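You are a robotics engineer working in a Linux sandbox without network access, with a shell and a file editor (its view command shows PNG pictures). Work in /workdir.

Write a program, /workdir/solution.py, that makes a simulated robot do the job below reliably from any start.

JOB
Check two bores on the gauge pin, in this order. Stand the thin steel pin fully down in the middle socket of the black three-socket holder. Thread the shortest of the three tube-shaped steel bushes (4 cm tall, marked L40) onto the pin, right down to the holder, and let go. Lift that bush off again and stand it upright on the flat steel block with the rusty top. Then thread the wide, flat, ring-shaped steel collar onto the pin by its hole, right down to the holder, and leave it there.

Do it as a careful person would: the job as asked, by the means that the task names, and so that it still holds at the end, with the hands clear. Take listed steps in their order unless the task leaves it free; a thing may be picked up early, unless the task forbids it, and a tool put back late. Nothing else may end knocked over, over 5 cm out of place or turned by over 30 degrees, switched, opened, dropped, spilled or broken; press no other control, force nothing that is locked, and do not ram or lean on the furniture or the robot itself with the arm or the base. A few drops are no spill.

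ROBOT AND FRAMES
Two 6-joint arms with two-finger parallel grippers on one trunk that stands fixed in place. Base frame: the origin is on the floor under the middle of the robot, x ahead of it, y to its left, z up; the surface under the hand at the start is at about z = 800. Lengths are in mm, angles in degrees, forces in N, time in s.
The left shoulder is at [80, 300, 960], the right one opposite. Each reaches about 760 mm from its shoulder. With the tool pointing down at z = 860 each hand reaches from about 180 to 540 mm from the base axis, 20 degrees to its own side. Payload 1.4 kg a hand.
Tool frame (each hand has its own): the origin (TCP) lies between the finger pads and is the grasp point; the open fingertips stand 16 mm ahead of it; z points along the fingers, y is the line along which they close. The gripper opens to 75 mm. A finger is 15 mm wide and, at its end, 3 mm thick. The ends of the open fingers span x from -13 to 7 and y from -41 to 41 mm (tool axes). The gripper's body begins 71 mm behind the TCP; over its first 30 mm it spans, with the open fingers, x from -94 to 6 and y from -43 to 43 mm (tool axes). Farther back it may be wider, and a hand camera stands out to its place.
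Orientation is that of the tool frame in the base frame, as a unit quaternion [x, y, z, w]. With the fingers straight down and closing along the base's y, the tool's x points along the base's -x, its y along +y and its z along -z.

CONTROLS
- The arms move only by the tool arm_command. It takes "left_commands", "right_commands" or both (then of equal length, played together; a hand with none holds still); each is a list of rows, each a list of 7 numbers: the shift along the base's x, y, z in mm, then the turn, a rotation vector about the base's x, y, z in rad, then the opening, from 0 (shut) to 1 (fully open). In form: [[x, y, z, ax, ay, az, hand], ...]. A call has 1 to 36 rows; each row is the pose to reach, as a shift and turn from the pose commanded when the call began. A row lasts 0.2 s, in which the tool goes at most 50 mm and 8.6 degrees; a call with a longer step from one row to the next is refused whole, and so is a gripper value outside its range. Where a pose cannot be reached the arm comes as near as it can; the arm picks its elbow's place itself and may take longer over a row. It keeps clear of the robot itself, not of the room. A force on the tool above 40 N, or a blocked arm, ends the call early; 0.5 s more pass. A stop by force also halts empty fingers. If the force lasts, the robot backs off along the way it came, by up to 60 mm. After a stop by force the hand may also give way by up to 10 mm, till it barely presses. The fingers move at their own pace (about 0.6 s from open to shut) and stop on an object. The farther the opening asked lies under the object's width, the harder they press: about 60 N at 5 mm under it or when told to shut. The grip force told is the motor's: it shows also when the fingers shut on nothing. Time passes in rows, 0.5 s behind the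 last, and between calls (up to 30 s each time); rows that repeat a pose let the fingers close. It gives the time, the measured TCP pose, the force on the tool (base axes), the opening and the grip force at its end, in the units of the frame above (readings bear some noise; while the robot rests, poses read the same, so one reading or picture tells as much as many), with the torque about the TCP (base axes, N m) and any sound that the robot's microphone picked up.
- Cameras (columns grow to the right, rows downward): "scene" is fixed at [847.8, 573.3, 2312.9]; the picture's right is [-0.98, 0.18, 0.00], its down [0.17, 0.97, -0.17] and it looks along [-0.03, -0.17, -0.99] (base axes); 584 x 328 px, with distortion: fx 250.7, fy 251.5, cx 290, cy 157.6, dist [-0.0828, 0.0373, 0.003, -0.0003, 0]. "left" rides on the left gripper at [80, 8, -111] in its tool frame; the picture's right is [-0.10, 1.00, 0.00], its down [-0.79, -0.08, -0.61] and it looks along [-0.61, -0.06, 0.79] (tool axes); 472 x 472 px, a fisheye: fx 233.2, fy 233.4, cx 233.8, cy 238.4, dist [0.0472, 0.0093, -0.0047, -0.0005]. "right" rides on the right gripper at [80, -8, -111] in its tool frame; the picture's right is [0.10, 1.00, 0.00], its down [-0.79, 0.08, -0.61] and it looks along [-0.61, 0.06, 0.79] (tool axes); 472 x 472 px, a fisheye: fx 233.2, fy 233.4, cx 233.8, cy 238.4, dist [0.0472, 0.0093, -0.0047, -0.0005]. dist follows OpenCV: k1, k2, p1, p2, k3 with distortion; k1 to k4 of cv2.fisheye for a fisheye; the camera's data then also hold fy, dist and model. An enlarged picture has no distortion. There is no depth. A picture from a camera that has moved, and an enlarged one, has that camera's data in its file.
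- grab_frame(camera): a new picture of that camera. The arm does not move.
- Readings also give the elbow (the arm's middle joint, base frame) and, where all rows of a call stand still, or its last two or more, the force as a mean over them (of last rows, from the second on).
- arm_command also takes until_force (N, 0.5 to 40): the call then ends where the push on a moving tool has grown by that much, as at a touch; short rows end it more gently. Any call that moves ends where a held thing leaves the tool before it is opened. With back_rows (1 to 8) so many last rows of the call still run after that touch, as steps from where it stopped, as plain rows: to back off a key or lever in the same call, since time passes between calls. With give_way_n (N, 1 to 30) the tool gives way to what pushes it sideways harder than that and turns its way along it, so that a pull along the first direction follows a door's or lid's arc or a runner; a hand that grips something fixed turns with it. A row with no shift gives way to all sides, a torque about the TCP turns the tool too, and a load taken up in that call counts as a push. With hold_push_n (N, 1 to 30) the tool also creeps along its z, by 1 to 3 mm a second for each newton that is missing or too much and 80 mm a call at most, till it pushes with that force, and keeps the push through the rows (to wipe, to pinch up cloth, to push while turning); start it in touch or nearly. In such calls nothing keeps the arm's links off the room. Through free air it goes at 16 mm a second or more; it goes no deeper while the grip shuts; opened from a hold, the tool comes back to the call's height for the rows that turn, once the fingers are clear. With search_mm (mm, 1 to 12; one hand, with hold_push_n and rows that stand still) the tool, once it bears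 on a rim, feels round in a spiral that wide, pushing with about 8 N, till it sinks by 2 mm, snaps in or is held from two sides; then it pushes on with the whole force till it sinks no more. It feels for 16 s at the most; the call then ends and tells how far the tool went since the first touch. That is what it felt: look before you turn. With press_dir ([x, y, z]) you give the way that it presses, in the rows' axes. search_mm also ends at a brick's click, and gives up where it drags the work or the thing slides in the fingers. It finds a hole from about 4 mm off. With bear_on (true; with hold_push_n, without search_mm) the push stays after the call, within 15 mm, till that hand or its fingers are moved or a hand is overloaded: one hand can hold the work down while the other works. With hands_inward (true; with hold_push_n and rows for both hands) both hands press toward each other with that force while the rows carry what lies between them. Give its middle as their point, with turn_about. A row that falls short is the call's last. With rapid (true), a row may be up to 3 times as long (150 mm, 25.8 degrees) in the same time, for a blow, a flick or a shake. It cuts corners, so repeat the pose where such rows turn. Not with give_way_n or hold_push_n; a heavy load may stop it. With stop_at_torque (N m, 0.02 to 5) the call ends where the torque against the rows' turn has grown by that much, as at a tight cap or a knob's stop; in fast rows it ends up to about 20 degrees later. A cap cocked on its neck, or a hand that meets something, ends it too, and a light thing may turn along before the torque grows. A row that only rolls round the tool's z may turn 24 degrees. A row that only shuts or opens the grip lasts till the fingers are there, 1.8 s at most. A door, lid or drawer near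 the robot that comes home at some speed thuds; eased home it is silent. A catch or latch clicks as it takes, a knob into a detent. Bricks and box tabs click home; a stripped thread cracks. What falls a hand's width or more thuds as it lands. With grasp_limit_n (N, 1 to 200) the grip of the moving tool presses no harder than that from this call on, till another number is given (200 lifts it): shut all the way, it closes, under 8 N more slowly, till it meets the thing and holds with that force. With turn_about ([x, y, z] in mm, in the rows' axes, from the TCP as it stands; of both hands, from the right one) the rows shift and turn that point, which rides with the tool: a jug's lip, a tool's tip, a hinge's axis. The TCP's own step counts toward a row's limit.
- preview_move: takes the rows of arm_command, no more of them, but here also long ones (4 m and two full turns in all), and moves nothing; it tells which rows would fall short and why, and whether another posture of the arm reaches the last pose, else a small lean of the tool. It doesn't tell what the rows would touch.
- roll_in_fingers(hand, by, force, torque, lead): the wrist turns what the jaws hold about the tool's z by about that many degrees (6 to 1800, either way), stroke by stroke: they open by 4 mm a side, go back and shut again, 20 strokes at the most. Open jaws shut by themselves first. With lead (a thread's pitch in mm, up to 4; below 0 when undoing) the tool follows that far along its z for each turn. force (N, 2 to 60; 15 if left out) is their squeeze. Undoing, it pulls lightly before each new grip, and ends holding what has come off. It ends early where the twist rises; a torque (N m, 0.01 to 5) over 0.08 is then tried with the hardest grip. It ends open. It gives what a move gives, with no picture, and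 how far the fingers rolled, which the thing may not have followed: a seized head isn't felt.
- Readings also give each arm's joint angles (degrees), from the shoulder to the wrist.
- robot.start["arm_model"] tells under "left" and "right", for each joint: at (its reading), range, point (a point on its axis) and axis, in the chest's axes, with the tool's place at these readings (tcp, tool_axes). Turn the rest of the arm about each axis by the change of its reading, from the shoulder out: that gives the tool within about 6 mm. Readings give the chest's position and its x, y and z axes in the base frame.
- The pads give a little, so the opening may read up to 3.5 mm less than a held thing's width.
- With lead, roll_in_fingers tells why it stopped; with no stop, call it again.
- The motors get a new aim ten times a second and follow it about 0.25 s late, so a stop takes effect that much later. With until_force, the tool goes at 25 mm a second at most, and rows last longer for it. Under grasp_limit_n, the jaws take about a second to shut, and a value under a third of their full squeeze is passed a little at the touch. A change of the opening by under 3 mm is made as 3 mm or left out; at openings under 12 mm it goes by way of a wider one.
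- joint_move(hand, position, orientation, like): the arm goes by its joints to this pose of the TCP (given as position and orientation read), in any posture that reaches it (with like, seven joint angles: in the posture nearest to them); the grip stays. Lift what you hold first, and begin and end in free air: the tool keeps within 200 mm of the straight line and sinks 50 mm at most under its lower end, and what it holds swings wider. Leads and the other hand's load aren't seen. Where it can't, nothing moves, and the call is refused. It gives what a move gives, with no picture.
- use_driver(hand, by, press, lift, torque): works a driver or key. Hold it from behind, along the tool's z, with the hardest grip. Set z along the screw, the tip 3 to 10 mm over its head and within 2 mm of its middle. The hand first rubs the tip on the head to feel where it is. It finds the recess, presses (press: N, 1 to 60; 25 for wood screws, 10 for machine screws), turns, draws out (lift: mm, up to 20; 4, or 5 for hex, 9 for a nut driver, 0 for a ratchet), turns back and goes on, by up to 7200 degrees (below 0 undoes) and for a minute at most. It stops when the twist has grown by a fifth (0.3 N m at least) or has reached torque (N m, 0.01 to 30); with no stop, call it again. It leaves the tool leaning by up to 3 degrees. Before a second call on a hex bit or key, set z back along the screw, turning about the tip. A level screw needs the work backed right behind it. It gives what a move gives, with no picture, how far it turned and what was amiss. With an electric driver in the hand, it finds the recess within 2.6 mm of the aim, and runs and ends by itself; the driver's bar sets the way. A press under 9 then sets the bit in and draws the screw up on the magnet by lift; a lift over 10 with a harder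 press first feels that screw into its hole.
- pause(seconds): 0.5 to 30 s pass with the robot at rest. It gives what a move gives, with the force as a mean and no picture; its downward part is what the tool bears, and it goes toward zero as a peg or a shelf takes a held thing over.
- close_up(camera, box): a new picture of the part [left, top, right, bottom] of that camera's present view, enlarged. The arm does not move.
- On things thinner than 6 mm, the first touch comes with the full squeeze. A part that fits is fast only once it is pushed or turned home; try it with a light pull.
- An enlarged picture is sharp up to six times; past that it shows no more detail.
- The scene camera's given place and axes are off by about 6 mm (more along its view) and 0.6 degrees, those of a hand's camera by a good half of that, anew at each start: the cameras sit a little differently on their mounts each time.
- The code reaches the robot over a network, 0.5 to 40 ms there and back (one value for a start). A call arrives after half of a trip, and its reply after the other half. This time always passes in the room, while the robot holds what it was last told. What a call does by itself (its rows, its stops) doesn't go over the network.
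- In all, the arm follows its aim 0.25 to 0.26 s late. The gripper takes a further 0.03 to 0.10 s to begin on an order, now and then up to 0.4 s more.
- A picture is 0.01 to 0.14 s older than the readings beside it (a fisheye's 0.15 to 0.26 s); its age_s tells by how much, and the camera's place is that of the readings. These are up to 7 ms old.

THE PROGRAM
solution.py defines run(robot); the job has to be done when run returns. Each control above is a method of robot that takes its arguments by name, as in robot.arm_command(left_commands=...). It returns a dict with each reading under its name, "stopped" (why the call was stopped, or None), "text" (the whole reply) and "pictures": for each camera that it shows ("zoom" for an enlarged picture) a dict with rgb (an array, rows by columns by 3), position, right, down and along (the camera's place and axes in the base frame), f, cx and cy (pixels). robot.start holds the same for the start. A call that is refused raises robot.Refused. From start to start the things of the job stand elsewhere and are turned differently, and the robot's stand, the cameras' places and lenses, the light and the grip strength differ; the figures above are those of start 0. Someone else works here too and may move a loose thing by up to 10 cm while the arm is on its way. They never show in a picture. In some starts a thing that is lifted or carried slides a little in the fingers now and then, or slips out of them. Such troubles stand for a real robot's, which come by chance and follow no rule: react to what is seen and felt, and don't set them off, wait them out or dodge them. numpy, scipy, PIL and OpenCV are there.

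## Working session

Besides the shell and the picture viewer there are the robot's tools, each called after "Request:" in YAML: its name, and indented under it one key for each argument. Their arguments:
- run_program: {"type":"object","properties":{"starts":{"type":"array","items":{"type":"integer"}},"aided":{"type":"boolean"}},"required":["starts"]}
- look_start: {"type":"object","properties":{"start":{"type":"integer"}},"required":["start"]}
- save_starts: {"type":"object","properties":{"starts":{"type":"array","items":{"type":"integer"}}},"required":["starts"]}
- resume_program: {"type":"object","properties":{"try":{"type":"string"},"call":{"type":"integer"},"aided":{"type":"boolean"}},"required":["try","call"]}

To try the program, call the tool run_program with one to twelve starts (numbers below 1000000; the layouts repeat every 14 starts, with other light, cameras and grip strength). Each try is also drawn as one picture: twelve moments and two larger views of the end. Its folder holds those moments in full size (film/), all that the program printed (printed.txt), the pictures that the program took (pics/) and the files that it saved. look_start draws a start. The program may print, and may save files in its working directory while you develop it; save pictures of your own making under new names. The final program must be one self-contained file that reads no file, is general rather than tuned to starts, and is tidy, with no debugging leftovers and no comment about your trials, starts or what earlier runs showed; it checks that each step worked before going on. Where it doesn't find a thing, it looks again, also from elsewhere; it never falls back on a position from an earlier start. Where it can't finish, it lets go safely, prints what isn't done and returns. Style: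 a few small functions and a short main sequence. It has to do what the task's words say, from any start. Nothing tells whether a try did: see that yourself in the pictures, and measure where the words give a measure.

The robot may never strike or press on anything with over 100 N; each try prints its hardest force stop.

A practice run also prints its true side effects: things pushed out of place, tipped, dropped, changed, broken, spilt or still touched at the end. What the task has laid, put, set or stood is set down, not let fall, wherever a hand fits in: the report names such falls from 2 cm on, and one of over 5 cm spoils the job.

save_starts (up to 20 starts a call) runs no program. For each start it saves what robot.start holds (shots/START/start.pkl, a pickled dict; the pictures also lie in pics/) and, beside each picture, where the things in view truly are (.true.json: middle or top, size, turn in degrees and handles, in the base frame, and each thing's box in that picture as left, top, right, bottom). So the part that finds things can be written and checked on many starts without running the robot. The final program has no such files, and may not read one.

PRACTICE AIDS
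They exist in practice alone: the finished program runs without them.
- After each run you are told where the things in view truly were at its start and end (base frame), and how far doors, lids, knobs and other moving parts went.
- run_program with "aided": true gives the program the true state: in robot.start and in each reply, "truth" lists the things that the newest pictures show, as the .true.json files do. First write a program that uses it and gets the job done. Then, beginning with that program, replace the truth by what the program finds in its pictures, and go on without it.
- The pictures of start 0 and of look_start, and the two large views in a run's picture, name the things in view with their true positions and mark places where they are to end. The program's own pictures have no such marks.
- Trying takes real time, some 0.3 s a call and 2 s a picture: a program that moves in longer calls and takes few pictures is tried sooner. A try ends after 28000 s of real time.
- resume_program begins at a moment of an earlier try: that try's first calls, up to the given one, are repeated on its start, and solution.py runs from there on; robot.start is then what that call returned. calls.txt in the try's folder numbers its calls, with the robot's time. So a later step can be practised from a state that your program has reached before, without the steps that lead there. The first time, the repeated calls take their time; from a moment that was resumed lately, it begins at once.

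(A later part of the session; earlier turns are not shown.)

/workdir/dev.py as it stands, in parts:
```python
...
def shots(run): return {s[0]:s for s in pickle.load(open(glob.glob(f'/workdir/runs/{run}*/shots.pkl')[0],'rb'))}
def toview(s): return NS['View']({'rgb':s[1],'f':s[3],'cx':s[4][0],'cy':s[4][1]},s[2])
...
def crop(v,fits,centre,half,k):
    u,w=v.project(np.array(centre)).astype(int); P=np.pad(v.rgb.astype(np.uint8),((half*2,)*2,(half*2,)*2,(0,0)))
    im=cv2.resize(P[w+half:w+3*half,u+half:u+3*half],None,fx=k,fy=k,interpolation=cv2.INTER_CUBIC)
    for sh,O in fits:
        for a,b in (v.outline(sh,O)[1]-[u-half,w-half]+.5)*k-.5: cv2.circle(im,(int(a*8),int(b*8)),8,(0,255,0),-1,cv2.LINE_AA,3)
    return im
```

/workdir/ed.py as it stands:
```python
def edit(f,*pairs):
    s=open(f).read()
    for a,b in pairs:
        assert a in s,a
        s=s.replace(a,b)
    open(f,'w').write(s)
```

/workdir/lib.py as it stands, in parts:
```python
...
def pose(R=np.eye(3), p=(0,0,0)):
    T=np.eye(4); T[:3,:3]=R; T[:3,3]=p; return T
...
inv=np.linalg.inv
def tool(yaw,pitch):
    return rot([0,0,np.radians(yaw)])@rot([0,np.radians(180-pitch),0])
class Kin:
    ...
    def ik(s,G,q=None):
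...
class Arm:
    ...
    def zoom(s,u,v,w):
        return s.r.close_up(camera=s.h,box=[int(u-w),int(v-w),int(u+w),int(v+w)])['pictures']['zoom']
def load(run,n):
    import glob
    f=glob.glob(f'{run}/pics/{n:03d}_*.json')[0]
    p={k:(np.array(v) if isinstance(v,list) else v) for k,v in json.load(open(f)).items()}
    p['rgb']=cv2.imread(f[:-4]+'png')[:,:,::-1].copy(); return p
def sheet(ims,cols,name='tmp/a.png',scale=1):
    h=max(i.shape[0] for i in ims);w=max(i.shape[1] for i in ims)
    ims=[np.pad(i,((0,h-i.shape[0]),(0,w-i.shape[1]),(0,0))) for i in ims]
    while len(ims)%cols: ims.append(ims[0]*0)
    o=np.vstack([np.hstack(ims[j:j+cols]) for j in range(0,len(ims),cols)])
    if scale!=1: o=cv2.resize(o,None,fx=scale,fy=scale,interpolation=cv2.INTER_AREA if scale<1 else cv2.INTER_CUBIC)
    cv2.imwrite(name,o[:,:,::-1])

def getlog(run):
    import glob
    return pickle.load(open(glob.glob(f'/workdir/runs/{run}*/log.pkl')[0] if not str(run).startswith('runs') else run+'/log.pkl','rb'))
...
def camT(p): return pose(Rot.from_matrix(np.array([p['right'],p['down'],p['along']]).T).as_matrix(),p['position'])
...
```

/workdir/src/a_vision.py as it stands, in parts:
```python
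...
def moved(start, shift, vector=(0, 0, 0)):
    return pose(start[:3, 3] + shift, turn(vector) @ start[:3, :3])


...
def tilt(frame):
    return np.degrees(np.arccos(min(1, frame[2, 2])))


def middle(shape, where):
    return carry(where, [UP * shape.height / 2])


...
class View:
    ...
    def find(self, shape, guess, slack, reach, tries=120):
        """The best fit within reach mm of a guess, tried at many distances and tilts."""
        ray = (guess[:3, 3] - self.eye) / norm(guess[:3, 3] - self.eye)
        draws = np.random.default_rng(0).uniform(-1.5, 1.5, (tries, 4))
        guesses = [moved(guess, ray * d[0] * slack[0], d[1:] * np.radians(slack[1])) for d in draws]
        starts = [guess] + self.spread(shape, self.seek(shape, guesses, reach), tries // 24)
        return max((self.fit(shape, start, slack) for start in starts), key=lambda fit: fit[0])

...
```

```bash
cd /workdir; cut -c1-190 runs/017_start42/notes.txt | grep -v "\] look \[0.[6-9]"; echo; grep -E "TROUBLE|spot|survey|seat|lost|plan" runs/017_start4[356]/notes.txt | cut -d: -f2- | cut -c1-230
```

```text
[12 7s] survey {'block': [574.0, 161.0], 'collar': [342.0, -141.0], 'pin': [481.0, 145.0], "stub's flange": [625.0, 297.0], 'holder': [431.0, 120.0], 'bush L40': [488.0, 5.0]} [[653.0, -104.
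[12 7s] plan pin left 1.90 pitch 0.00
[14 26s] spot pin 0.83 [] d[ 32.9 -28.8   7. ] r[-4.4 -7.   2.7]
[19 31s] lost pin 0.19 d[ 1.3 11.3 -1.1] r[ 2.  -2.3 -1.9]
[19 31s] TROUBLE lost sight of the pin
[29 37s] survey {'block': [575.0, 161.0], 'collar': [342.0, -142.0], 'pin': [481.0, 145.0], "stub's flange": [624.0, 297.0], 'holder': [431.0, 120.0], 'bush L40': [488.0, 5.0]} [[654.0, -104
[29 37s] plan pin left 1.70 pitch 0.00
[31 54s] spot pin 0.61 [] d[-0.7  5.   9.3] r[-0.7 -4.5  5.4]
[35 59s] lost pin 0.22 d[-8.6  9.  -4.2] r[5.2 5.3 0.5]
[35 59s] TROUBLE lost sight of the pin
[45 64s] survey {'block': [575.0, 161.0], 'collar': [341.0, -142.0], 'pin': [481.0, 145.0], "stub's flange": [625.0, 297.0], 'holder': [431.0, 120.0], 'bush L40': [488.0, 5.0]} [[653.0, -104
[45 64s] plan pin left 1.70 pitch 0.00
[47 82s] spot pin 0.55 [] d[-24.    4.7 -13.4] r[ 2.   3.5 11.2]
[55 89s] grasp error [-0.52 -2.3   0.73]
[56 90s] width 16.0
[58 93s] grip 0.75 d[ 1.5 -1.8  1.7] r[ 0.5 -0.4 -0. ]
[60 95s] spot holder 0.95 [] d[ 0.9 -5.2  3.9] r[-0.2 -0.3 -4.8]
[61 95s] grip 0.71 d[ 0.1 -0.  -0.1] r[0.  0.  0.4]
[62 95s] lower [-7.49  7.71 55.74] [-6.83  3.56] [ 6.6 -3.6  1.3] [0. 0. 0.]
[64 98s] lower [-1.52 -2.19 46.76] [-8.74  4.47] [ 6.3 -3.1  0.7] [0. 0. 0.]
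[66 100s] lower [-1.63 -1.89 36.29] [-9.25  4.18] [ 4.2 -1.9  0.8] [0. 0. 0.]
[68 101s] lower [-0.23 -1.52 29.39] [-9.67  4.17] [ 5.9 -4.3  0.5] [0. 0. 0.]
[70 103s] lower [ 2.54 -1.22 27.43] [-10.22   4.03] [ 0.2 -0.4  0.7] [0. 0. 0.]
[72 104s] lower [ 0.5   0.29 15.68] [-9.16  3.59] [-3.   1.3 -0.4] [0. 0. 0.]
[74 106s] lower [0.63 0.62 7.3 ] [-8.95  3.53] [ 2.6 -1.7  1.2] [0. 0. 0.]
[76 107s] lower [-0.05  1.07 -0.22] [-9.04  3.69] [ 0.3 -0.5  1. ] [-0.84 -0.46  0.74]
[76 107s] dip [ 4.08 -1.12  0.48] [ 0.3 -0.5  1. ] [-0.05  0.02 -2.64]
[78 108s] dip [ 4.78 -1.09  0.45] [ 4.6 -1.9  3.2] [-3.24  1.41 -3.24]
[80 110s] dip [ 4.76 -1.01  0.47] [ 4.8 -2.3  3.3] [-6.72  1.95 -4.24]
[82 111s] dip [ 4.64 -0.91  0.5 ] [ 5.1 -2.3  1.4] [-9.56  3.06 -5.04]
[84 113s] dip [ 2.81  0.2  -0.24] [ 5.8 -2.4  3.9] [-11.07   4.06  -5.24]
[86 114s] dip [ 0.87  0.11 -4.13] [ 7.4 -3.3  2.1] [-9.42  3.14 -2.04]
[88 116s] sink [ 0.01 -0.43 -7.02] [-0.14 -0.52] [-5.5  3.3 -1.8] [-1.65 -0.06  1.47]
[90 118s] sink [ -0.13  -0.29 -10.98] [ 0.41 -0.63] [ 2.  -2.   0.6] [-2.35 -0.45  1.38]
[92 120s] sink [ -0.08  -0.28 -19.28] [ 0.42 -0.18] [ 2.2 -1.3 -0.4] [-1.54 -0.01  3.06]
[94 121s] sink [ -0.07  -0.26 -24.29] [0.12 0.05] [ 6.  -3.5  1.5] [-1.47 -0.1   2.23]
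[98 124s] seat pin 0.87 0.70 d[ 1.6 -0.9 -1.3] r[-0.3 -1.3 -2.4]
[106 128s] survey {'block': [574.0, 161.0], 'collar': [342.0, -141.0], "stub's flange": [625.0, 297.0], 'holder': [418.0, 125.0], 'bush L40': [488.0, 5.0]} [[654.0, -104.0]]
[106 128s] plan bush L40 left 2.00 pitch 10.00
[108 144s] spot bush L40 0.62 [0.57 0.6 ] d[ 34.7 -25.8  20.8] r[-3.1 -5.3 -4.9]
[109 147s] TROUBLE the left arm was stopped: stopped in row 2 (left hand): the force on the tool passed its limit at 40 N (the readings are from after the stop); the commanded pose is now th

[12 7s] survey {'holder': [385.0, 145.0], 'bush L40': [460.0, -10.0], 'block': [550.0, 55.0], 'collar': [434.0, -85.0], "stub's flange": [566.0, 315.0], 'pin': [535.0, 255.0]} [[604.0, -89.0], [569.0, -176.0]]
[12 7s] plan pin left 2.00 pitch 10.00
[14 27s] spot pin 0.65 [] d[-12.8 -28.1  -0.8] r[-0.3 -0.2 -2.4]
[25 39s] spot holder 0.90 [] d[6.6 8.1 1.5] r[-0.3  0.1 -2.4]
[65 71s] seat pin 0.87 0.62 d[ 3.6 -1.7 -0.9] r[-1.1 -3.1 -2.7]
[73 75s] survey {'bush L40': [460.0, -10.0], 'block': [550.0, 56.0], 'holder': [369.0, 155.0], 'collar': [433.0, -85.0], "stub's flange": [566.0, 315.0]} [[604.0, -89.0], [569.0, -176.0]]
[73 75s] plan bush L40 right 2.80 pitch 25.00
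[75 92s] spot bush L40 0.79 [0.68 0.67] d[ 1.2 -4.1 -0.8] r[-0.1 -0.9 -1. ]
[90 108s] spot holder 0.81 [] d[-3.9 -4.7  3.6] r[ 0.1 -0.1 -0.5]
[122 132s] seat bush L40 0.69 0.70 d[ 0.6 -0.2 -1.5] r[0.2 0.1 1.3]
[130 138s] survey {'block': [550.0, 55.0], 'collar': [434.0, -84.0], "stub's flange": [566.0, 315.0], 'holder': [658.0, 241.0]} [[361.0, 145.0], [604.0, -89.0], [569.0, -177.0]]
[130 138s] plan bush L40 left 3.90 pitch 35.00
[132 151s] spot bush L40 0.24 [0.21 0.23] d[ 4.7 44.8 -4.9] r[13.3 -3.8  4.6]
[132 151s] TROUBLE the bush L40 is not where it was
[142 159s] survey {'block': [550.0, 55.0], 'bush L40': [361.0, 145.0], 'collar': [434.0, -84.0], "stub's flange": [566.0, 315.0], 'holder': [659.0, 152.0]} [[604.0, -89.0], [569.0, -176.0]]
[142 159s] plan bush L40 left 2.90 pitch 20.00
[144 175s] spot bush L40 0.48 [0.51 0.48] d[31.2 -3.8 25.9] r[-0.7 -2.8 10.5]
[144 175s] TROUBLE the bush L40 is not where it was
[154 182s] survey {'block': [550.0, 55.0], 'collar': [434.0, -84.0], 'bush L40': [604.0, -89.0], "stub's flange": [566.0, 315.0], 'holder': [658.0, 241.0]} [[569.0, -177.0], [361.0, 145.0]]
[154 182s] plan bush L40 right 3.20 pitch 35.00
[156 200s] spot bush L40 0.75 [0.76 0.68] d[ 3.4 11.   4.6] r[-1.   0.3  2.4]
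[156 200s] TROUBLE the bush L40 is not where it was
[166 208s] survey {'block': [550.0, 55.0], 'collar': [434.0, -84.0], "stub's flange": [566.0, 315.0], 'bush L40': [569.0, -176.0], 'holder': [658.0, 242.0]} [[361.0, 145.0], [604.0, -89.0]]
[166 208s] plan bush L40 right 3.00 pitch 40.00
[168 223s] spot bush L40 0.74 [0.78 0.45] d[ 6.7 16.3 14. ] r[-1.1  0.2 -1. ]
[168 223s] TROUBLE the bush L40 is not where it was
[9 7s] survey {'block': [559.0, 166.0], 'holder': [483.0, 144.0], 'collar': [490.0, -7.0], 'bush L40': [646.0, -25.0], "stub's flange": [666.0, 311.0], 'pin': [574.0, 300.0]} [[701.0, -89.0], [665.0, -176.0]]
[9 7s] plan pin left 2.30 pitch 20.00
[11 26s] spot pin 0.90 [] d[  0.7 -13.5   0.7] r[-1.5 -0.3 -7.2]
[31 43s] spot holder 0.94 [] d[-4.6 -9.2  0. ] r[-0.3  0.6  0.6]
[73 76s] seat pin 0.93 0.61 d[-3.   0.4  1.9] r[ 0.   1.3 -2.3]
[78 81s] survey {'block': [558.0, 165.0], 'holder': [470.0, 150.0], 'collar': [490.0, -7.0], 'bush L40': [646.0, -25.0], "stub's flange": [666.0, 311.0]} [[701.0, -89.0], [664.0, -177.0]]
[78 81s] plan bush L40 right 4.20 pitch 50.00
[80 96s] spot bush L40 0.77 [0.66 0.42] d[ 5.4 -3.6  2.9] r[-2.1 -1.4  4. ]
[97 115s] spot holder 0.72 [] d[-2.7  0.7  3.5] r[ 1.1 -0.6  1.9]
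[127 137s] seat bush L40 0.68 0.73 d[ 2.7  1.2 -0.1] r[-0.3  0.8  1.2]
[132 143s] survey {'block': [558.0, 165.0], 'collar': [490.0, -7.0], "stub's flange": [665.0, 311.0]} [[466.0, 141.0], [701.0, -88.0], [665.0, -176.0]]
[134 157s] survey {'block': [558.0, 165.0], 'collar': [490.0, -7.0], "stub's flange": [665.0, 311.0]} [[466.0, 141.0], [701.0, -88.0], [665.0, -176.0]]
[136 164s] survey {'block': [558.0, 165.0], 'collar': [490.0, -7.0], "stub's flange": [665.0, 311.0]} [[466.0, 141.0], [701.0, -88.0], [665.0, -176.0]]
[138 172s] survey {'block': [558.0, 165.0], 'collar': [499.0, -12.0], "stub's flange": [665.0, 311.0]} [[466.0, 141.0], [701.0, -88.0], [665.0, -176.0]]
[140 183s] survey {'block': [558.0, 165.0], 'collar': [495.0, -15.0], "stub's flange": [665.0, 311.0], 'holder': [479.0, 101.0]} [[466.0, 141.0], [701.0, -88.0], [665.0, -176.0], [500.0, 149.0]]
[140 183s] plan bush L40 left 6.20 pitch 15.00
[142 196s] spot bush L40 0.33 [0.66 0.6 ] d[  7.3  41.4 -24.2] r[  2.2   1.6 -10.8]
[142 196s] TROUBLE the bush L40 is not where it was
[149 204s] survey {'block': [558.0, 165.0], 'collar': [490.0, -7.0], 'bush L40': [466.0, 141.0], "stub's flange": [665.0, 311.0], 'holder': [479.0, 101.0]} [[701.0, -88.0], [664.0, -177.0]]
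[149 204s] plan bush L40 left 18.80 pitch 50.00
[151 221s] spot bush L40 0.43 [0.39 0.36] d[ 26.5 -10.5  24. ] r[ 3.6 -0.1 -2.2]
[156 226s] lost bush L40 0.34 d[-7.6  3.   1.6] r[ 2.5  0.9 -3.5]
[156 226s] TROUBLE lost sight of the bush L40
[163 233s] survey {'block': [558.0, 165.0], 'collar': [490.0, -7.0], 'bush L40': [466.0, 142.0], "stub's flange": [665.0, 311.0], 'holder': [479.0, 101.0]} [[701.0, -88.0], [664.0, -177.0]]
[163 233s] plan bush L40 left 18.30 pitch 50.00
[165 247s] spot bush L40 0.75 [0.63 0.6 ] d[-6.6  9.8  6.6] r[-3.6  0.3  8.3]
[178 262s] spot block 0.45 [] d[-10.8  -9.4 -19.8] r[ 1.9  2.4 -0.3]
[210 286s] seat bush L40 0.77 0.83 d[ 2.4 -1.5 -0. ] r[ 0.1 -0.1  1.2]
[215 290s] survey {'holder': [461.0, 153.0], 'collar': [490.0, -7.0], "stub's flange": [665.0, 311.0], 'block': [547.0, 195.0]} [[558.0, 156.0], [701.0, -89.0], [665.0, -176.0]]
[215 290s] plan collar right 4.00 pitch 40.00
[217 305s] spot collar 0.64 [] d[-1.1  2.7 -3.7] r[-0.   0.5 10.5]
[230 320s] spot holder 0.75 [] d[-2.1  7.   3.1] r[ 1.  -0.   1.3]
[248 335s] seat collar 0.61 0.66 d[ 3.8  3.3 -0. ] r[ 0.5 -0.5 -2.7]
[12 7s] survey {'holder': [371.0, 24.0], 'block': [550.0, 25.0], 'bush L40': [422.0, -189.0], 'collar': [374.0, -94.0], 'pin': [403.0, 146.0], "stub's flange": [554.0, 196.0]} [[590.0, -207.0], [555.0, -290.0]]
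[12 7s] plan pin left 1.30 pitch 0.00
[14 30s] spot pin 0.75 [] d[-16.8  -6.4  -0.9] r[ 0.5  2.3 -3.6]
[29 44s] spot holder 0.81 [] d[ 0.7 -2.3  0.6] r[-0.9 -0.5 -3.7]
[67 75s] seat pin 0.82 0.59 d[ 6.8 -8.2 -3.9] r[-6.3 -5.5  0.7]
[75 80s] survey {'block': [550.0, 25.0], 'bush L40': [422.0, -189.0], 'collar': [374.0, -94.0], 'holder': [365.0, 30.0], "stub's flange": [554.0, 196.0]} [[590.0, -207.0], [555.0, -289.0]]
[75 80s] plan bush L40 right 1.40 pitch 5.00
[77 97s] spot bush L40 0.57 [0.58 0.56] d[-14.2   2.8   0.6] r[1.1 0.9 9.6]
[77 97s] TROUBLE the bush L40 is not where it was
[87 104s] survey {'collar': [374.0, -93.0], 'block': [552.0, 33.0], 'holder': [365.0, 30.0], 'bush L40': [590.0, -208.0], "stub's flange": [554.0, 196.0]} [[555.0, -290.0], [422.0, -188.0]]
[87 104s] plan bush L40 right 2.80 pitch 25.00
[89 123s] spot bush L40 0.69 [0.69 0.65] d[-12.1   6.8   9.1] r[1.2 0.6 0.7]
[89 123s] TROUBLE the bush L40 is not where it was
[99 131s] survey {'block': [550.0, 25.0], 'collar': [374.0, -94.0], 'holder': [365.0, 30.0], 'bush L40': [422.0, -188.0], "stub's flange": [554.0, 196.0]} [[555.0, -290.0], [590.0, -208.0]]
[99 131s] plan bush L40 right 1.40 pitch 5.00
[101 146s] spot bush L40 0.59 [0.58 0.51] d[-15.5   2.2   0.2] r[ 0.8  0.9 -4.1]
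[113 161s] TROUBLE the right arm was stopped: stopped in row 9 (right hand): the held thing left the tool; the commanded pose is now the measured one
[123 166s] survey {'collar': [374.0, -94.0], 'block': [553.0, 33.0], 'holder': [365.0, 30.0], 'bush L40': [555.0, -289.0], "stub's flange": [554.0, 196.0]} [[590.0, -207.0]]
[123 166s] plan bush L40 right 1.90 pitch 10.00
[125 184s] spot bush L40 0.75 [0.78 0.79] d[-2.5  5.9 19.8] r[ 0.   0.1 -3.8]
[125 184s] TROUBLE the bush L40 is not where it was
```

```bash
cd /workdir; python -c "
from lib import *
import glob
sheet([cv2.imread(f'runs/017_start42/v{n:03d}.jpg')[:,:,::-1] for n in (14,19,31,35,47,60,98,108)],4,scale=.85)
L=getlog('017_start42')
for n in (13,15,16,17,18,30,32,46,48,59,107,109,110,111):
    name,k,r=L[n]
    if name=='arm_command': print(n,np.round(k['left_commands'][-1],2),len(k['left_commands']),r['left_position'],np.round(r['left_joint angles']),r['left_force'],r['stopped'])
"
```

```text
13 [ 251.09 -254.26  -49.     -0.     -0.     -0.53    0.55] 11 [503.3, 138.6, 915.7] [18. 56.  0. 36. 82. 89. 18.] [-14.0, 4.3, -5.4] None
15 [ -3.02 -13.98 -22.51  -0.03  -0.02  -0.01   0.55] 3 [478.0, 133.6, 885.2] [20. 54.  0. 47. 78. 89. 19.] [8.3, -1.5, 1.9] None
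16 [22.28 -8.98  7.99 -0.05 -0.11  0.01  0.55] 3 [496.9, 124.5, 890.2] [20. 52.  0. 49. 72. 88. 19.] [0.9, -0.5, 0.1] None
17 [ 3.38  0.12  2.99  0.   -0.01  0.    0.55] 1 [499.4, 123.1, 892.4] [20. 52.  0. 48. 71. 88. 19.] [-3.0, 0.7, -2.8] None
18 [ 0.88  1.52  0.79  0.   -0.    0.    0.55] 1 [501.0, 123.7, 894.9] [19. 52.  0. 48. 71. 88. 20.] [10.0, -3.1, 0.8] None
30 [ 249.51 -257.95  -44.41   -0.07    0.03   -0.53    0.55] 11 [509.3, 118.6, 925.1] [18. 57.  0. 33. 81. 84. 20.] [-12.4, 4.3, -2.8] None
32 [-18.41  11.88 -21.42   0.06  -0.08  -0.02   0.55] 4 [480.9, 134.2, 893.8] [19. 45.  0. 61. 65. 88. 18.] [11.6, -2.5, 2.1] None
46 [ 249.61 -255.38  -53.02   -0.11    0.05   -0.52    0.55] 11 [487.1, 130.8, 929.1] [17. 44.  0. 56. 69. 83. 20.] [-9.7, 3.4, -2.3] None
48 [-12.12   0.67 -39.97   0.12   0.01  -0.04   0.55] 5 [478.5, 129.3, 890.9] [20. 45.  0. 62. 65. 89. 19.] [1.0, 1.1, 2.1] None
59 [-56.63 -19.4    3.07  -0.05  -0.17  -0.45   0.  ] 6 [419.3, 120.0, 941.1] [26. 25.  0. 82. 59. 88.  1.] [6.6, -3.6, 1.3] None
107 [ 252.09 -396.07  -57.85   -0.04   -0.11   -1.12    0.85] 13 [473.0, 1.8, 925.4] [35. 62.  0. 23. 81. 86.  0.] [-9.8, 6.2, -2.3] None
109 [ 25.03 -20.96 -39.81  -0.01  -0.09  -0.05   0.85] 6 [491.3, -11.3, 895.6] [35. 65.  0. 23. 74. 87.  0.] [-3.8, 3.6, 0.2] stopped in row 2 (left hand): the force on the tool passed its limit at 40 N (the readings are from after the stop); the commanded pose is now the measured one
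110 [0.   0.   0.   0.   0.   0.   0.85] 1 [487.6, -8.1, 895.6] [35. 65.  0. 24. 75. 87.  0.] [-2.3, 1.3, -0.9] None
111 [ 0.    0.   35.02  0.    0.    0.    0.85] 4 [486.4, -8.2, 876.3] [35. 67.  0. 24. 75. 87.  0.] [1.6, -0.8, -1.5] stopped in row 3 (left hand): the force on the tool passed its limit at 40 N (the readings are from after the stop); the commanded pose is now the measured one
```

View /workdir/tmp/a.png

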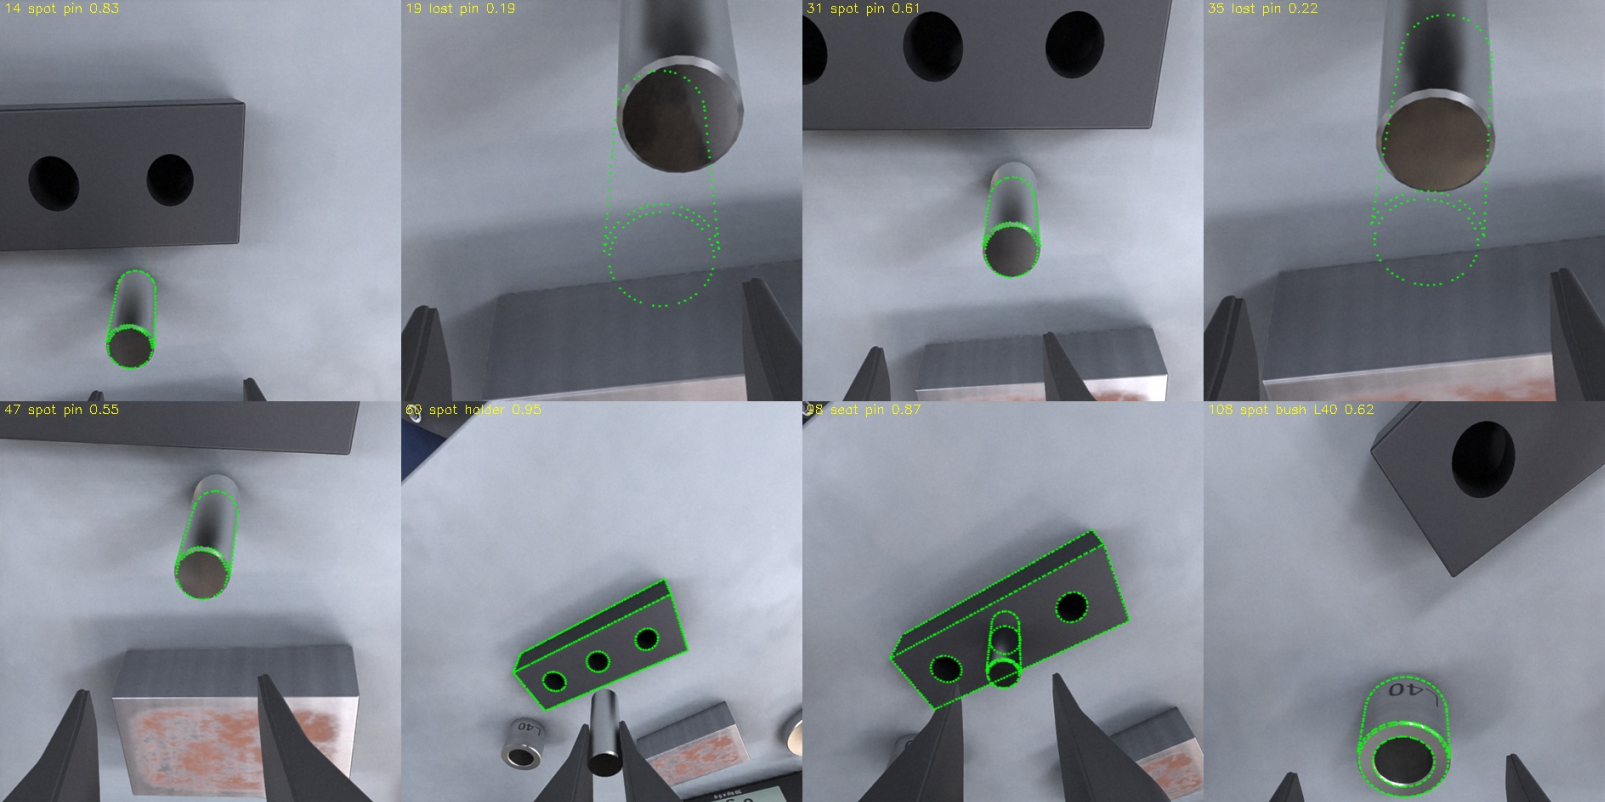

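```bash
cd /workdir; cat > tmp/t22.py <<'E'
import sys; sys.path.insert(0,'/workdir')
from lib import *
import glob
for run in sys.argv[1:]:
    L=getlog(run); st=L[0][2]
    if run==sys.argv[1]: print(np.array(st['arm_model']['left']['range']))
    last=st; out=[]
    for n,(name,k,r) in enumerate(L):
        if name=='arm_command': last=r; rows=len(list(k.values())[0])
        if name=='close_up' and k['camera']!='scene':
            h=k['camera']; f=glob.glob(f'runs/{run}/pics/{n:03d}_*.json')
            if not f: continue
            p=json.load(open(f[0]))
            T=pose(Rot.from_quat(last[h+'_orientation']).as_matrix(),last[h+'_position'])
            T0=pose(Rot.from_quat(st[h+'_orientation']).as_matrix(),st[h+'_position'])
            c=(T@inv(T0)@camT(st['pictures'][h]))[:3,3]
            d=np.array(p['position'])-c
            if np.linalg.norm(d)>1: print(run,n,h,'rows',rows,d.round(1),'elbow',last[h+'_joint angles'][3],'age',p.get('age_s'))
E
python tmp/t22.py 017_start42 017_start43 017_start45 017_start46; ls runs/017_start42/pics | head -8; cat runs/017_start42/pics/014*json
```

```text
[[-148.  173.]
 [ -88.  118.]
 [   0.    0.]
 [   2.  175.]
 [ -88.   88.]
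 [   2.  178.]
 [-118.  118.]]
017_start42 31 left rows 11 [ -77.7  -31.5 1218.9] elbow 33.1 age 0.074
017_start42 47 left rows 11 [ -53.4  -44.5 1217.2] elbow 56.1 age 0.076
017_start42 66 left rows 3 [ 54.3 -20.8  41.2] elbow 86.8 age 0.241
017_start42 70 left rows 2 [-3.4  4.7 36.1] elbow 89.0 age 0.228
017_start42 78 left rows 3 [ 0.4 -1.3 30. ] elbow 93.5 age 0.227
017_start42 80 left rows 3 [ 3.3 -1.8 27.4] elbow 94.6 age 0.235
017_start42 82 left rows 3 [ 5.3 -1.7 18.6] elbow 95.7 age 0.226
017_start42 84 left rows 3 [ 7.9 -1.  11.7] elbow 96.9 age 0.244
017_start42 98 left rows 6 [-18.5   4.3 -43.8] elbow 77.3 age 0.213
017_start43 23 left rows 10 [  0.4   0.3 -91.2] elbow 37.1 age 0.199
017_start43 26 left rows 6 [158.6  65.4  18. ] elbow 101.9 age 0.186
017_start43 29 left rows 4 [-7.  -6.5 11.3] elbow 104.0 age 0.173
017_start43 31 left rows 3 [ -7.9 -10.5  19.8] elbow 105.9 age 0.18
017_start43 33 left rows 3 [-2.1 -2.8 15.8] elbow 106.4 age 0.188
017_start43 45 left rows 3 [1.6 0.4 6.1] elbow 113.1 age 0.204
017_start43 47 left rows 3 [ 2.3 -2.9  5.8] elbow 114.3 age 0.19
017_start43 49 left rows 3 [ 3.9 -4.9  5.8] elbow 115.6 age 0.202
017_start43 51 left rows 3 [ 4.1 -4.4  5.3] elbow 116.3 age 0.203
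017_start43 65 left rows 6 [  4.3  -4.  -32.2] elbow 99.9 age 0.188
017_start43 80 right rows 1 [ 303.5  660.7 1346.5] elbow 79.8 age 0.044
017_start43 92 right rows 6 [  29.4 -127.4  -65.2] elbow 39.1 age 0.216
017_start43 104 right rows 1 [12.3  1.9 30.3] elbow 53.0 age 0.248
017_start43 106 right rows 1 [10.6  1.6 30.8] elbow 52.6 age 0.243
017_start43 108 right rows 1 [-3.2  3.  14.4] elbow 52.2 age 0.222
017_start43 110 right rows 1 [-5.   1.3  8.2] elbow 52.2 age 0.218
017_start43 112 right rows 1 [-2.9  1.1 12.1] elbow 54.1 age 0.248
017_start43 132 left rows 13 [-170.4 -239.5  -27.8] elbow 46.4 age 0.235
017_start43 144 left rows 10 [ 442.4  355.4 1287.4] elbow 114.9 age 0.043
017_start45 33 left rows 6 [ 97.4 107.   32.8] elbow 91.6 age 0.225
017_start45 37 left rows 3 [-4.3  8.4 15.7] elbow 93.9 age 0.211
017_start45 43 left rows 3 [ 0.5 -2.7 30. ] elbow 98.8 age 0.219
017_start45 45 left rows 3 [ 0.9 -1.7 33.7] elbow 101.6 age 0.21
017_start45 47 left rows 1 [ 3.4 -1.6 27.1] elbow 101.8 age 0.24
017_start45 49 left rows 1 [ 1.1 -0.2 17.1] elbow 101.9 age 0.227
017_start45 61 left rows 9 [ -4.7   1.2 -20.2] elbow 89.0 age 0.23
017_start45 63 left rows 3 [ -5.5   2.  -16.9] elbow 90.2 age 0.223
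017_start45 65 left rows 4 [ -8.2   2.6 -11.7] elbow 91.5 age 0.223
017_start45 67 left rows 4 [-12.1   4.6  -9.5] elbow 92.1 age 0.226
017_start45 88 right rows 1 [ 294.3  787.7 1401.1] elbow 60.9 age 0.033
017_start45 92 right rows 1 [-2.3  2.2 82.1] elbow 59.9 age 0.195
017_start45 98 right rows 9 [ 148.4 -145.6  -70.3] elbow 61.4 age 0.197
017_start45 101 right rows 3 [ 154.3 -143.9  -89.5] elbow 71.6 age 0.196
017_start45 109 right rows 2 [ 154.2 -155.2   -3.3] elbow 76.8 age 0.178
017_start45 113 right rows 1 [10.1 -1.8 45.3] elbow 75.0 age 0.167
017_start45 121 right rows 2 [-3.1  1.4 44.4] elbow 80.2 age 0.189
017_start45 123 right rows 1 [-4.7  0.1 41. ] elbow 79.9 age 0.176
017_start45 127 right rows 6 [ -9.8  -6.7 -11.9] elbow 71.6 age 0.188
017_start45 134 left rows 7 [  99.8 -203.6 -213.4] elbow 88.4 age 0.174
017_start45 136 left rows 4 [   6.2 -186.1 -223. ] elbow 56.7 age 0.194
017_start45 138 left rows 6 [  13.   -73.1 -229.2] elbow 38.4 age 0.171
017_start45 140 left rows 4 [  95.5    9.3 -227.5] elbow 53.9 age 0.183
017_start45 170 left rows 1 [ 392.6  427.7 1338.4] elbow 108.3 age 0.036
017_start45 179 left rows 10 [  8.7  44.2 -57.8] elbow 96.5 age 0.229
017_start45 186 left rows 3 [ 394.   506.7 1303.7] elbow 97.7 age 0.044
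017_start45 190 left rows 3 [ 0.9 56.9 32.2] elbow 103.5 age 0.222
017_start45 198 left rows 3 [ -1.9  77.  -10.7] elbow 108.0 age 0.235
017_start45 204 left rows 1 [-2.4  9.4 96.5] elbow 108.5 age 0.219
017_start45 206 left rows 1 [-4.2  9.6 98.5] elbow 108.7 age 0.237
017_start45 210 left rows 5 [-13.5  -6.1  43. ] elbow 102.9 age 0.211
017_start45 222 right rows 1 [ 40.5 290.5  12. ] elbow 96.4 age 0.212
017_start45 225 right rows 2 [ 41.9 291.7  21.5] elbow 98.4 age 0.209
017_start45 231 right rows 6 [  2.3 179.7 -91.2] elbow 44.6 age 0.21
017_start45 240 right rows 2 [ 400.   675.9 1317.2] elbow 51.1 age 0.042
017_start45 242 right rows 3 [ 399.6  675.7 1332.8] elbow 54.7 age 0.035
017_start46 27 left rows 10 [ -2.3   0.7 -85.3] elbow 69.0 age 0.256
017_start46 31 left rows 5 [39.3 86.1  1.3] elbow 68.9 age 0.228
017_start46 33 left rows 3 [-3.3  2.6  3.7] elbow 69.0 age 0.232
017_start46 35 left rows 3 [-3.9 -0.5 15. ] elbow 71.7 age 0.253
017_start46 47 left rows 2 [ 1.6  3.8 24.3] elbow 80.4 age 0.236
017_start46 49 left rows 3 [ 3.5  0.9 17. ] elbow 81.6 age 0.23
017_start46 51 left rows 3 [ 4.3 -1.1  9.7] elbow 83.0 age 0.257
017_start46 53 left rows 3 [ 4.9 -4.2  5.9] elbow 84.7 age 0.228
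017_start46 67 left rows 6 [ -0.3  -0.1 -32.4] elbow 60.2 age 0.233
017_start46 111 right rows 1 [ 284.5  575.1 1390.1] elbow 96.5 age 0.037
000_left.json
000_left.png
000_right.json
000_right.png
000_scene.json
000_scene.png
002_zoom.json
002_zoom.pngcat: 'runs/017_start42/pics/014*json': No such file or directory
```

```bash
cd /workdir; python - <<'E'
from ed import edit
edit('tmp/t22.py',("last=st; out=[]","last=st; F=sorted(glob.glob(f'runs/{run}/pics/*_zoom.json')); z=-1"),
("        if name=='close_up' and","        z+=name=='close_up'\n        if name=='close_up' and"),
("f=glob.glob(f'runs/{run}/pics/{n:03d}_*.json')","f=F[z:z+1]"))
E
python tmp/t22.py 017_start42 017_start43 017_start45 017_start46 | tail -n +8 | head -40; ls runs/017_start42/pics/*zoom.json | wc -l; python -c "
from lib import *
L=getlog('017_start42'); print(sum(n=='close_up' for n,_,_ in L)); print(L[14][2])"
```

```text
017_start43 156 right rows 14 [-1.   0.1  0. ] elbow 52.0 age 0.233
017_start45 80 right rows 16 [-1.  -0.5 -0.1] elbow 50.5 age 0.195
017_start45 85 right rows 1 [-1.  -0.2 -0. ] elbow 55.8 age 0.197
017_start45 92 right rows 1 [-0.9 -0.2  0.4] elbow 59.9 age 0.169
017_start45 97 right rows 9 [-1.3  0.2  0.3] elbow 61.4 age 0.192
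017_start45 98 right rows 9 [-1.3  0.3  0.4] elbow 61.4 age 0.167
017_start45 99 right rows 9 [-1.3  0.3  0.5] elbow 61.4 age 0.198
017_start45 101 right rows 3 [-0.9 -0.3  0.3] elbow 71.6 age 0.192
017_start45 105 right rows 3 [-0.9 -0.3  0.5] elbow 77.2 age 0.189
017_start45 117 right rows 3 [-1.1 -0.4 -0. ] elbow 78.9 age 0.174
017_start45 119 right rows 3 [-1.2 -0.3  0. ] elbow 80.0 age 0.194
017_start45 151 left rows 17 [-0.6 -0.9  0.4] elbow 108.2 age 0.21
017_start45 156 left rows 1 [-0.  -0.8  1. ] elbow 104.9 age 0.229
017_start45 165 left rows 17 [-0.3 -1.2  0.5] elbow 100.8 age 0.222
017_start45 170 left rows 1 [-0.7 -0.6  0.7] elbow 108.3 age 0.209
017_start45 173 left rows 2 [-0.7 -1.   0.4] elbow 112.7 age 0.235
017_start45 210 left rows 5 [ 0.3 -0.9  0.4] elbow 102.9 age 0.221
017_start46 30 left rows 5 [-0.6  0.1  1.3] elbow 68.9 age 0.234
017_start46 31 left rows 5 [-0.6  0.1  1.4] elbow 68.9 age 0.253
55
55
{'stopped': None, 'text': '2.60 times; it has an f, cx and cy of its own', '2.60 times; it has an f, cx and cy of its own': ''}
```

```bash
cd /workdir; cp solution.py tmp/wrapper.py; head -20 runs/017_start42/calls.txt | cut -c1-100; cat > solution.py <<'E'
def run(robot):
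    r=robot.start; print(r['left_position'],r['left_joint angles'],r['left_force'])
    for i in range(4):
        r=robot.pause(seconds=.5); print(r['left_position'],r['left_joint angles'],r['left_force'])
E
```

```text
1 2.0 s arm_command
2 2.0 s close_up
3 4.6 s arm_command
4 4.6 s close_up
5 6.2 s arm_command
6 7.1 s arm_command
7 7.1 s close_up
8 7.2 s close_up
9 7.2 s close_up
10 7.2 s close_up
11 7.2 s close_up
12 7.2 s close_up
13 26.0 s arm_command
14 26.0 s close_up
15 28.4 s arm_command
16 29.5 s arm_command
17 30.2 s arm_command
18 31.1 s arm_command
19 31.1 s close_up
20 32.0 s arm_command
```

Request:
resume_program:
  try: "017_start42"
  call: 13

```text
start 42: the program ran to its end; ended at 30 s after 4 calls; force stops 0; side effects: none; picture: runs/018_start42/film.png
truly, at the start (base frame, mm): gauge pin middle [478.0, 142.0, 830.0], turned 94.0 degrees; middle pin socket top [430.0, 118.0, 806.0], turned -90.0 degrees; steel bush middle [485.0, 2.0, 820.0], turned -141.0 degrees; front middle pallet nest top [1473.0, 865.0, 820.0], turned -90.0 degrees; flat steel block middle [573.0, 157.0, 817.0], turned 96.0 degrees; steel collar middle [339.0, -143.0, 811.0], turned 75.0 degrees; pin holder middle [430.0, 118.0, 815.0], turned -90.0 degrees; flanged stub middle [615.0, 288.0, 822.0], turned -90.0 degrees; steel bush middle [615.0, -187.0, 830.0], turned -84.0 degrees; field meter middle [650.0, -317.0, 821.0], turned -90.0 degrees; steel bush middle [650.0, -107.0, 825.0], turned -92.0 degrees; wire brush middle [740.0, -202.0, 820.0], turned -88.0 degrees; tare key middle [703.0, 106.0, 850.0], slid to -0.0 (shut 0.0, open 2.0); demagnetiser switch middle [789.0, -344.0, 836.0], turned to -22.0 degrees (shut -22.0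, open 22.0); height gauge middle [590.0, -670.0, 1047.0], turned -90.0 degrees; gauge probe middle [565.0, -670.0, 1055.0], slid to 0.0 (shut 0.0, open 105.0)
truly, at the end (base frame, mm): gauge pin middle [478.0, 142.0, 830.0], turned 94.0 degrees; middle pin socket top [430.0, 118.0, 806.0], turned -90.0 degrees; steel bush middle [485.0, 2.0, 820.0], turned -141.0 degrees; front middle pallet nest top [1473.0, 865.0, 820.0], turned -90.0 degrees; flat steel block middle [573.0, 157.0, 817.0], turned 96.0 degrees; steel collar middle [339.0, -143.0, 811.0], turned 75.0 degrees; pin holder middle [430.0, 118.0, 815.0], turned -90.0 degrees; flanged stub middle [615.0, 288.0, 822.0], turned -90.0 degrees; tare key middle [703.0, 106.0, 850.0], slid to -0.0 (shut 0.0, open 2.0); grease tin middle [740.0, -7.0, 817.0], turned -90.0 degrees; steel bush middle [650.0, -107.0, 825.0], turned -92.0 degrees; parts scale middle [833.0, 178.0, 834.0], turned -90.0 degrees; steel bush middle [615.0, -187.0, 830.0], turned -84.0 degrees; gauge on button middle [531.0, -688.0, 1093.0], slid to -0.0 (shut 0.0, open 4.0); gauge probe middle [565.0, -670.0, 1055.0], slid to 0.0 (shut 0.0, open 105.0)
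truly, parts that move: tare key slides from 0 (shut) to 2 (open) mm: -0 at the start, -0 to -0 on the way, -0 at the end; demagnetiser switch turns from -22 (shut) to 22 (open) degrees: -22 at the start, -22 to -22 on the way, -22 at the end; gauge probe slides from 0 (shut) to 105 (open) mm: 0 at the start, 0 to 0 on the way, 0 at the end; gauge on button slides from 0 (shut) to 4 (open) mm: -0 at the start, -0 to -0 on the way, -0 at the end
[503.3, 138.6, 916.0] [18.1, 56.1, 0.0, 35.8, 81.6, 89.4, 18.5] [-13.1, 4.9, -5.5]
[508.0, 136.7, 910.9] [18.1, 56.8, 0.0, 35.5, 80.5, 89.4, 18.5] [-11.8, 3.4, -5.3]
[508.2, 136.7, 911.1] [18.1, 56.8, 0.0, 35.5, 80.5, 89.4, 18.5] [-12.6, 4.4, -6.4]
[508.2, 136.6, 911.1] [18.1, 56.8, 0.0, 35.5, 80.5, 89.4, 18.5] [-12.5, 4.2, -5.8]
[508.3, 136.5, 911.2] [18.1, 56.8, 0.0, 35.4, 80.5, 89.4, 18.5] [-11.6, 3.6, -5.5]
```

```bash
cd /workdir; cat > solution.py <<'E'
def run(robot):
    robot.close_up(camera='left',box=[140,100,340,300])
    r=robot.pause(seconds=1)
    robot.close_up(camera='left',box=[140,100,340,300])
    print(robot.preview_move(left_commands=[[0,0,0,0,0,0,.5],[0,0,-30,0,0,0,.5],[-20,0,0,0,0,0,.5],[0,0,0,0,-.1,0,.5]])['text'])
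E
```

```text
(no output)
```

Request:
resume_program:
  try: "017_start42"
  call: 13

```text
start 42: the program ran to its end; ended at 28 s after 4 calls; force stops 0; side effects: none; picture: runs/019_start42/film.png
truly, at the start (base frame, mm): gauge pin middle [478.0, 142.0, 830.0], turned 94.0 degrees; middle pin socket top [430.0, 118.0, 806.0], turned -90.0 degrees; steel bush middle [485.0, 2.0, 820.0], turned -141.0 degrees; front middle pallet nest top [1473.0, 865.0, 820.0], turned -90.0 degrees; flat steel block middle [573.0, 157.0, 817.0], turned 96.0 degrees; steel collar middle [339.0, -143.0, 811.0], turned 75.0 degrees; pin holder middle [430.0, 118.0, 815.0], turned -90.0 degrees; flanged stub middle [615.0, 288.0, 822.0], turned -90.0 degrees; steel bush middle [615.0, -187.0, 830.0], turned -84.0 degrees; field meter middle [650.0, -317.0, 821.0], turned -90.0 degrees; steel bush middle [650.0, -107.0, 825.0], turned -92.0 degrees; wire brush middle [740.0, -202.0, 820.0], turned -88.0 degrees; tare key middle [703.0, 106.0, 850.0], slid to -0.0 (shut 0.0, open 2.0); demagnetiser switch middle [789.0, -344.0, 836.0], turned to -22.0 degrees (shut -22.0, open 22.0); height gauge middle [590.0, -670.0, 1047.0], turned -90.0 degrees; gauge probe middle [565.0, -670.0, 1055.0], slid to 0.0 (shut 0.0, open 105.0)
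truly, at the end (base frame, mm): gauge pin middle [478.0, 142.0, 830.0], turned 94.0 degrees; middle pin socket top [430.0, 118.0, 806.0], turned -90.0 degrees; steel bush middle [485.0, 2.0, 820.0], turned -141.0 degrees; front middle pallet nest top [1473.0, 865.0, 820.0], turned -90.0 degrees; flat steel block middle [573.0, 157.0, 817.0], turned 96.0 degrees; steel collar middle [339.0, -143.0, 811.0], turned 75.0 degrees; pin holder middle [430.0, 118.0, 815.0], turned -90.0 degrees; flanged stub middle [615.0, 288.0, 822.0], turned -90.0 degrees; tare key middle [703.0, 106.0, 850.0], slid to -0.0 (shut 0.0, open 2.0); grease tin middle [740.0, -7.0, 817.0], turned -90.0 degrees; steel bush middle [650.0, -107.0, 825.0], turned -92.0 degrees; parts scale middle [833.0, 178.0, 834.0], turned -90.0 degrees; steel bush middle [615.0, -187.0, 830.0], turned -84.0 degrees; gauge on button middle [531.0, -688.0, 1093.0], slid to -0.0 (shut 0.0, open 4.0); gauge probe middle [565.0, -670.0, 1055.0], slid to 0.0 (shut 0.0, open 105.0)
truly, parts that move: tare key slides from 0 (shut) to 2 (open) mm: -0 at the start, -0 to -0 on the way, -0 at the end; demagnetiser switch turns from -22 (shut) to 22 (open) degrees: -22 at the start, -22 to -22 on the way, -22 at the end; gauge probe slides from 0 (shut) to 105 (open) mm: 0 at the start, 0 to 0 on the way, 0 at the end; gauge on button slides from 0 (shut) to 4 (open) mm: -0 at the start, -0 to -0 on the way, -0 at the end
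every row is in reach
```

```bash
cd /workdir; python -c "
from lib import *
import glob
F=sorted(glob.glob('runs/019*/pics/*zoom.png')); print(F[-2:])
sheet([cv2.imread(f)[:,:,::-1] for f in F[-2:]],2)
L=getlog('017_start42'); print(np.round(L[13][1]['left_commands'],2)); print(L[13][2]['text'][-400:])
K=Kin(L[0][2],'left')
for p in (0,5,10,15):
  for z in (911,852):
    print(p,z,np.degrees(K.ik(pose(tool(-21,p),[481,145,z]))[0]),K.ik(pose(tool(-21,p),[481,145,z]))[1])
"
```

```text
['runs/019_start42/pics/018_zoom.png', 'runs/019_start42/pics/020_zoom.png']
[[   0.      0.      0.      0.      0.      0.      0.55]
 [  25.11  -25.43   -4.9    -0.     -0.     -0.05    0.55]
 [  50.22  -50.85   -9.8    -0.     -0.     -0.11    0.55]
 [  75.33  -76.28  -14.7    -0.     -0.     -0.16    0.55]
 [ 100.44 -101.71  -19.6    -0.     -0.     -0.21    0.55]
 [ 125.54 -127.13  -24.5    -0.     -0.     -0.26    0.55]
 [ 150.65 -152.56  -29.4    -0.     -0.     -0.32    0.55]
 [ 175.76 -177.98  -34.3    -0.     -0.     -0.37    0.55]
 [ 200.87 -203.41  -39.2    -0.     -0.     -0.42    0.55]
 [ 225.98 -228.84  -44.1    -0.     -0.     -0.47    0.55]
 [ 251.09 -254.26  -49.     -0.     -0.     -0.53    0.55]]
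61, 0.965, 0.0, -0.004]
right_force: [0.7, 1.0, -1.3]
right_torque: [-0.06, -0.02, -0.02]
right_gripper_width: 75.0
right_finger_force: 0.0
right_joint angles: [-30.7, -6.6, 0.0, 115.5, 71.5, 90.1, -0.6]
right_elbow: [51.0, -295.0, 1222.0]
left joints allow a turn about the tool's z of: [10.0, -100.0]
chest position: [0.1, 0.0, 960.1]
chest axes: [[1.0, 0.0, 0.0], [0.0, 1.0, 0.0], [0.0, 0.0, 1.0]]
0 911 [20.29 59.04 32.02 88.   90.   -0.71] 5.101676214451988
0 852 [20.29 56.66 50.03 73.3  90.   -0.71] 0.02850848032804536
5 911 [20.27 49.27 49.51 76.21 89.94 -0.73] 0.02385562514124387
5 852 [20.27 49.72 62.14 63.11 89.94 -0.72] 0.17939835164334705
10 911 [20.25 42.3  61.49 66.2  89.87 -0.74] 0.14220651697449369
10 852 [20.25 44.04 71.98 53.96 89.87 -0.74] 0.06770871251894486
15 911 [20.22 36.52 71.27 57.19 89.8  -0.75] 0.053128246285206224
15 852 [20.22 39.05 80.73 45.21 89.8  -0.75] 0.031217789744664947
```

View /workdir/tmp/a.png

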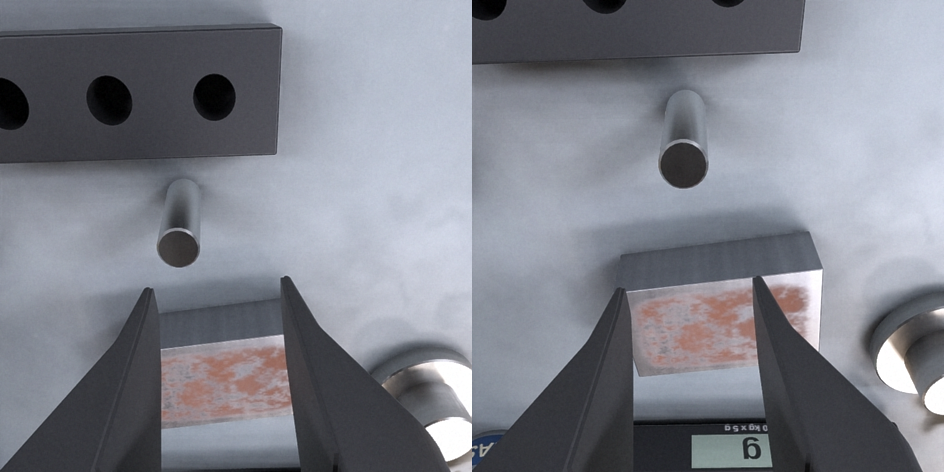

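```bash
cd /workdir; cp tmp/wrapper.py solution.py; cat > tmp/t23.py <<'E'
import sys; sys.path.insert(0,'/workdir')
import dev,time
from lib import sheet
globals().update(dev.load())
ims=[];ims2=[]
for run,n in (('017_start43',156),('017_start43',168),('017_start46',89),('017_start46',125),('017_start46',77),('017_start46',101),('017_start43',75)):
    s=dev.shots(run)[n]; v=dev.toview(s); w=s[5][0][1]
    out=[];F=[]
    for b in BUSHES:
        g=moved(w,w[:3,2]*(40-b.height))
        q,f=v.find(b,g,(4,2),12); out.append('%.2f z%.0f t%.1f'%(q,f[2,3]-800,tilt(f))); F.append((b,f))
    print(run,n,'%.1f'%tilt(w),out)
    c=middle(BUSH,w)[0]
    ims.append(dev.crop(v,[],c,100,1.3)); ims2.append(dev.crop(v,[(BUSH,w)],c,100,1.3))
sheet(ims+ims2,7)
E
python tmp/t23.py
```

```text
017_start43 156 1.0 ['0.75 z5 t1.1', '0.70 z-5 t1.8', '0.69 z-16 t0.8']
017_start43 168 1.1 ['0.74 z14 t1.1', '0.78 z4 t1.1', '0.73 z-6 t1.4']
017_start46 89 1.3 ['0.69 z9 t1.2', '0.66 z0 t1.2', '0.65 z-11 t1.1']
017_start46 125 0.1 ['0.75 z21 t0.9', '0.78 z10 t0.9', '0.79 z-0 t0.3']
017_start46 77 1.4 ['0.57 z1 t1.4', '0.58 z-11 t1.8', '0.56 z-21 t1.8']
017_start46 101 1.2 ['0.59 z0 t1.2', '0.57 z-11 t2.4', '0.55 z-22 t1.7']
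017_start43 75 0.9 ['0.79 z-1 t0.9', '0.68 z-11 t0.8', '0.67 z-21 t0.9']
```

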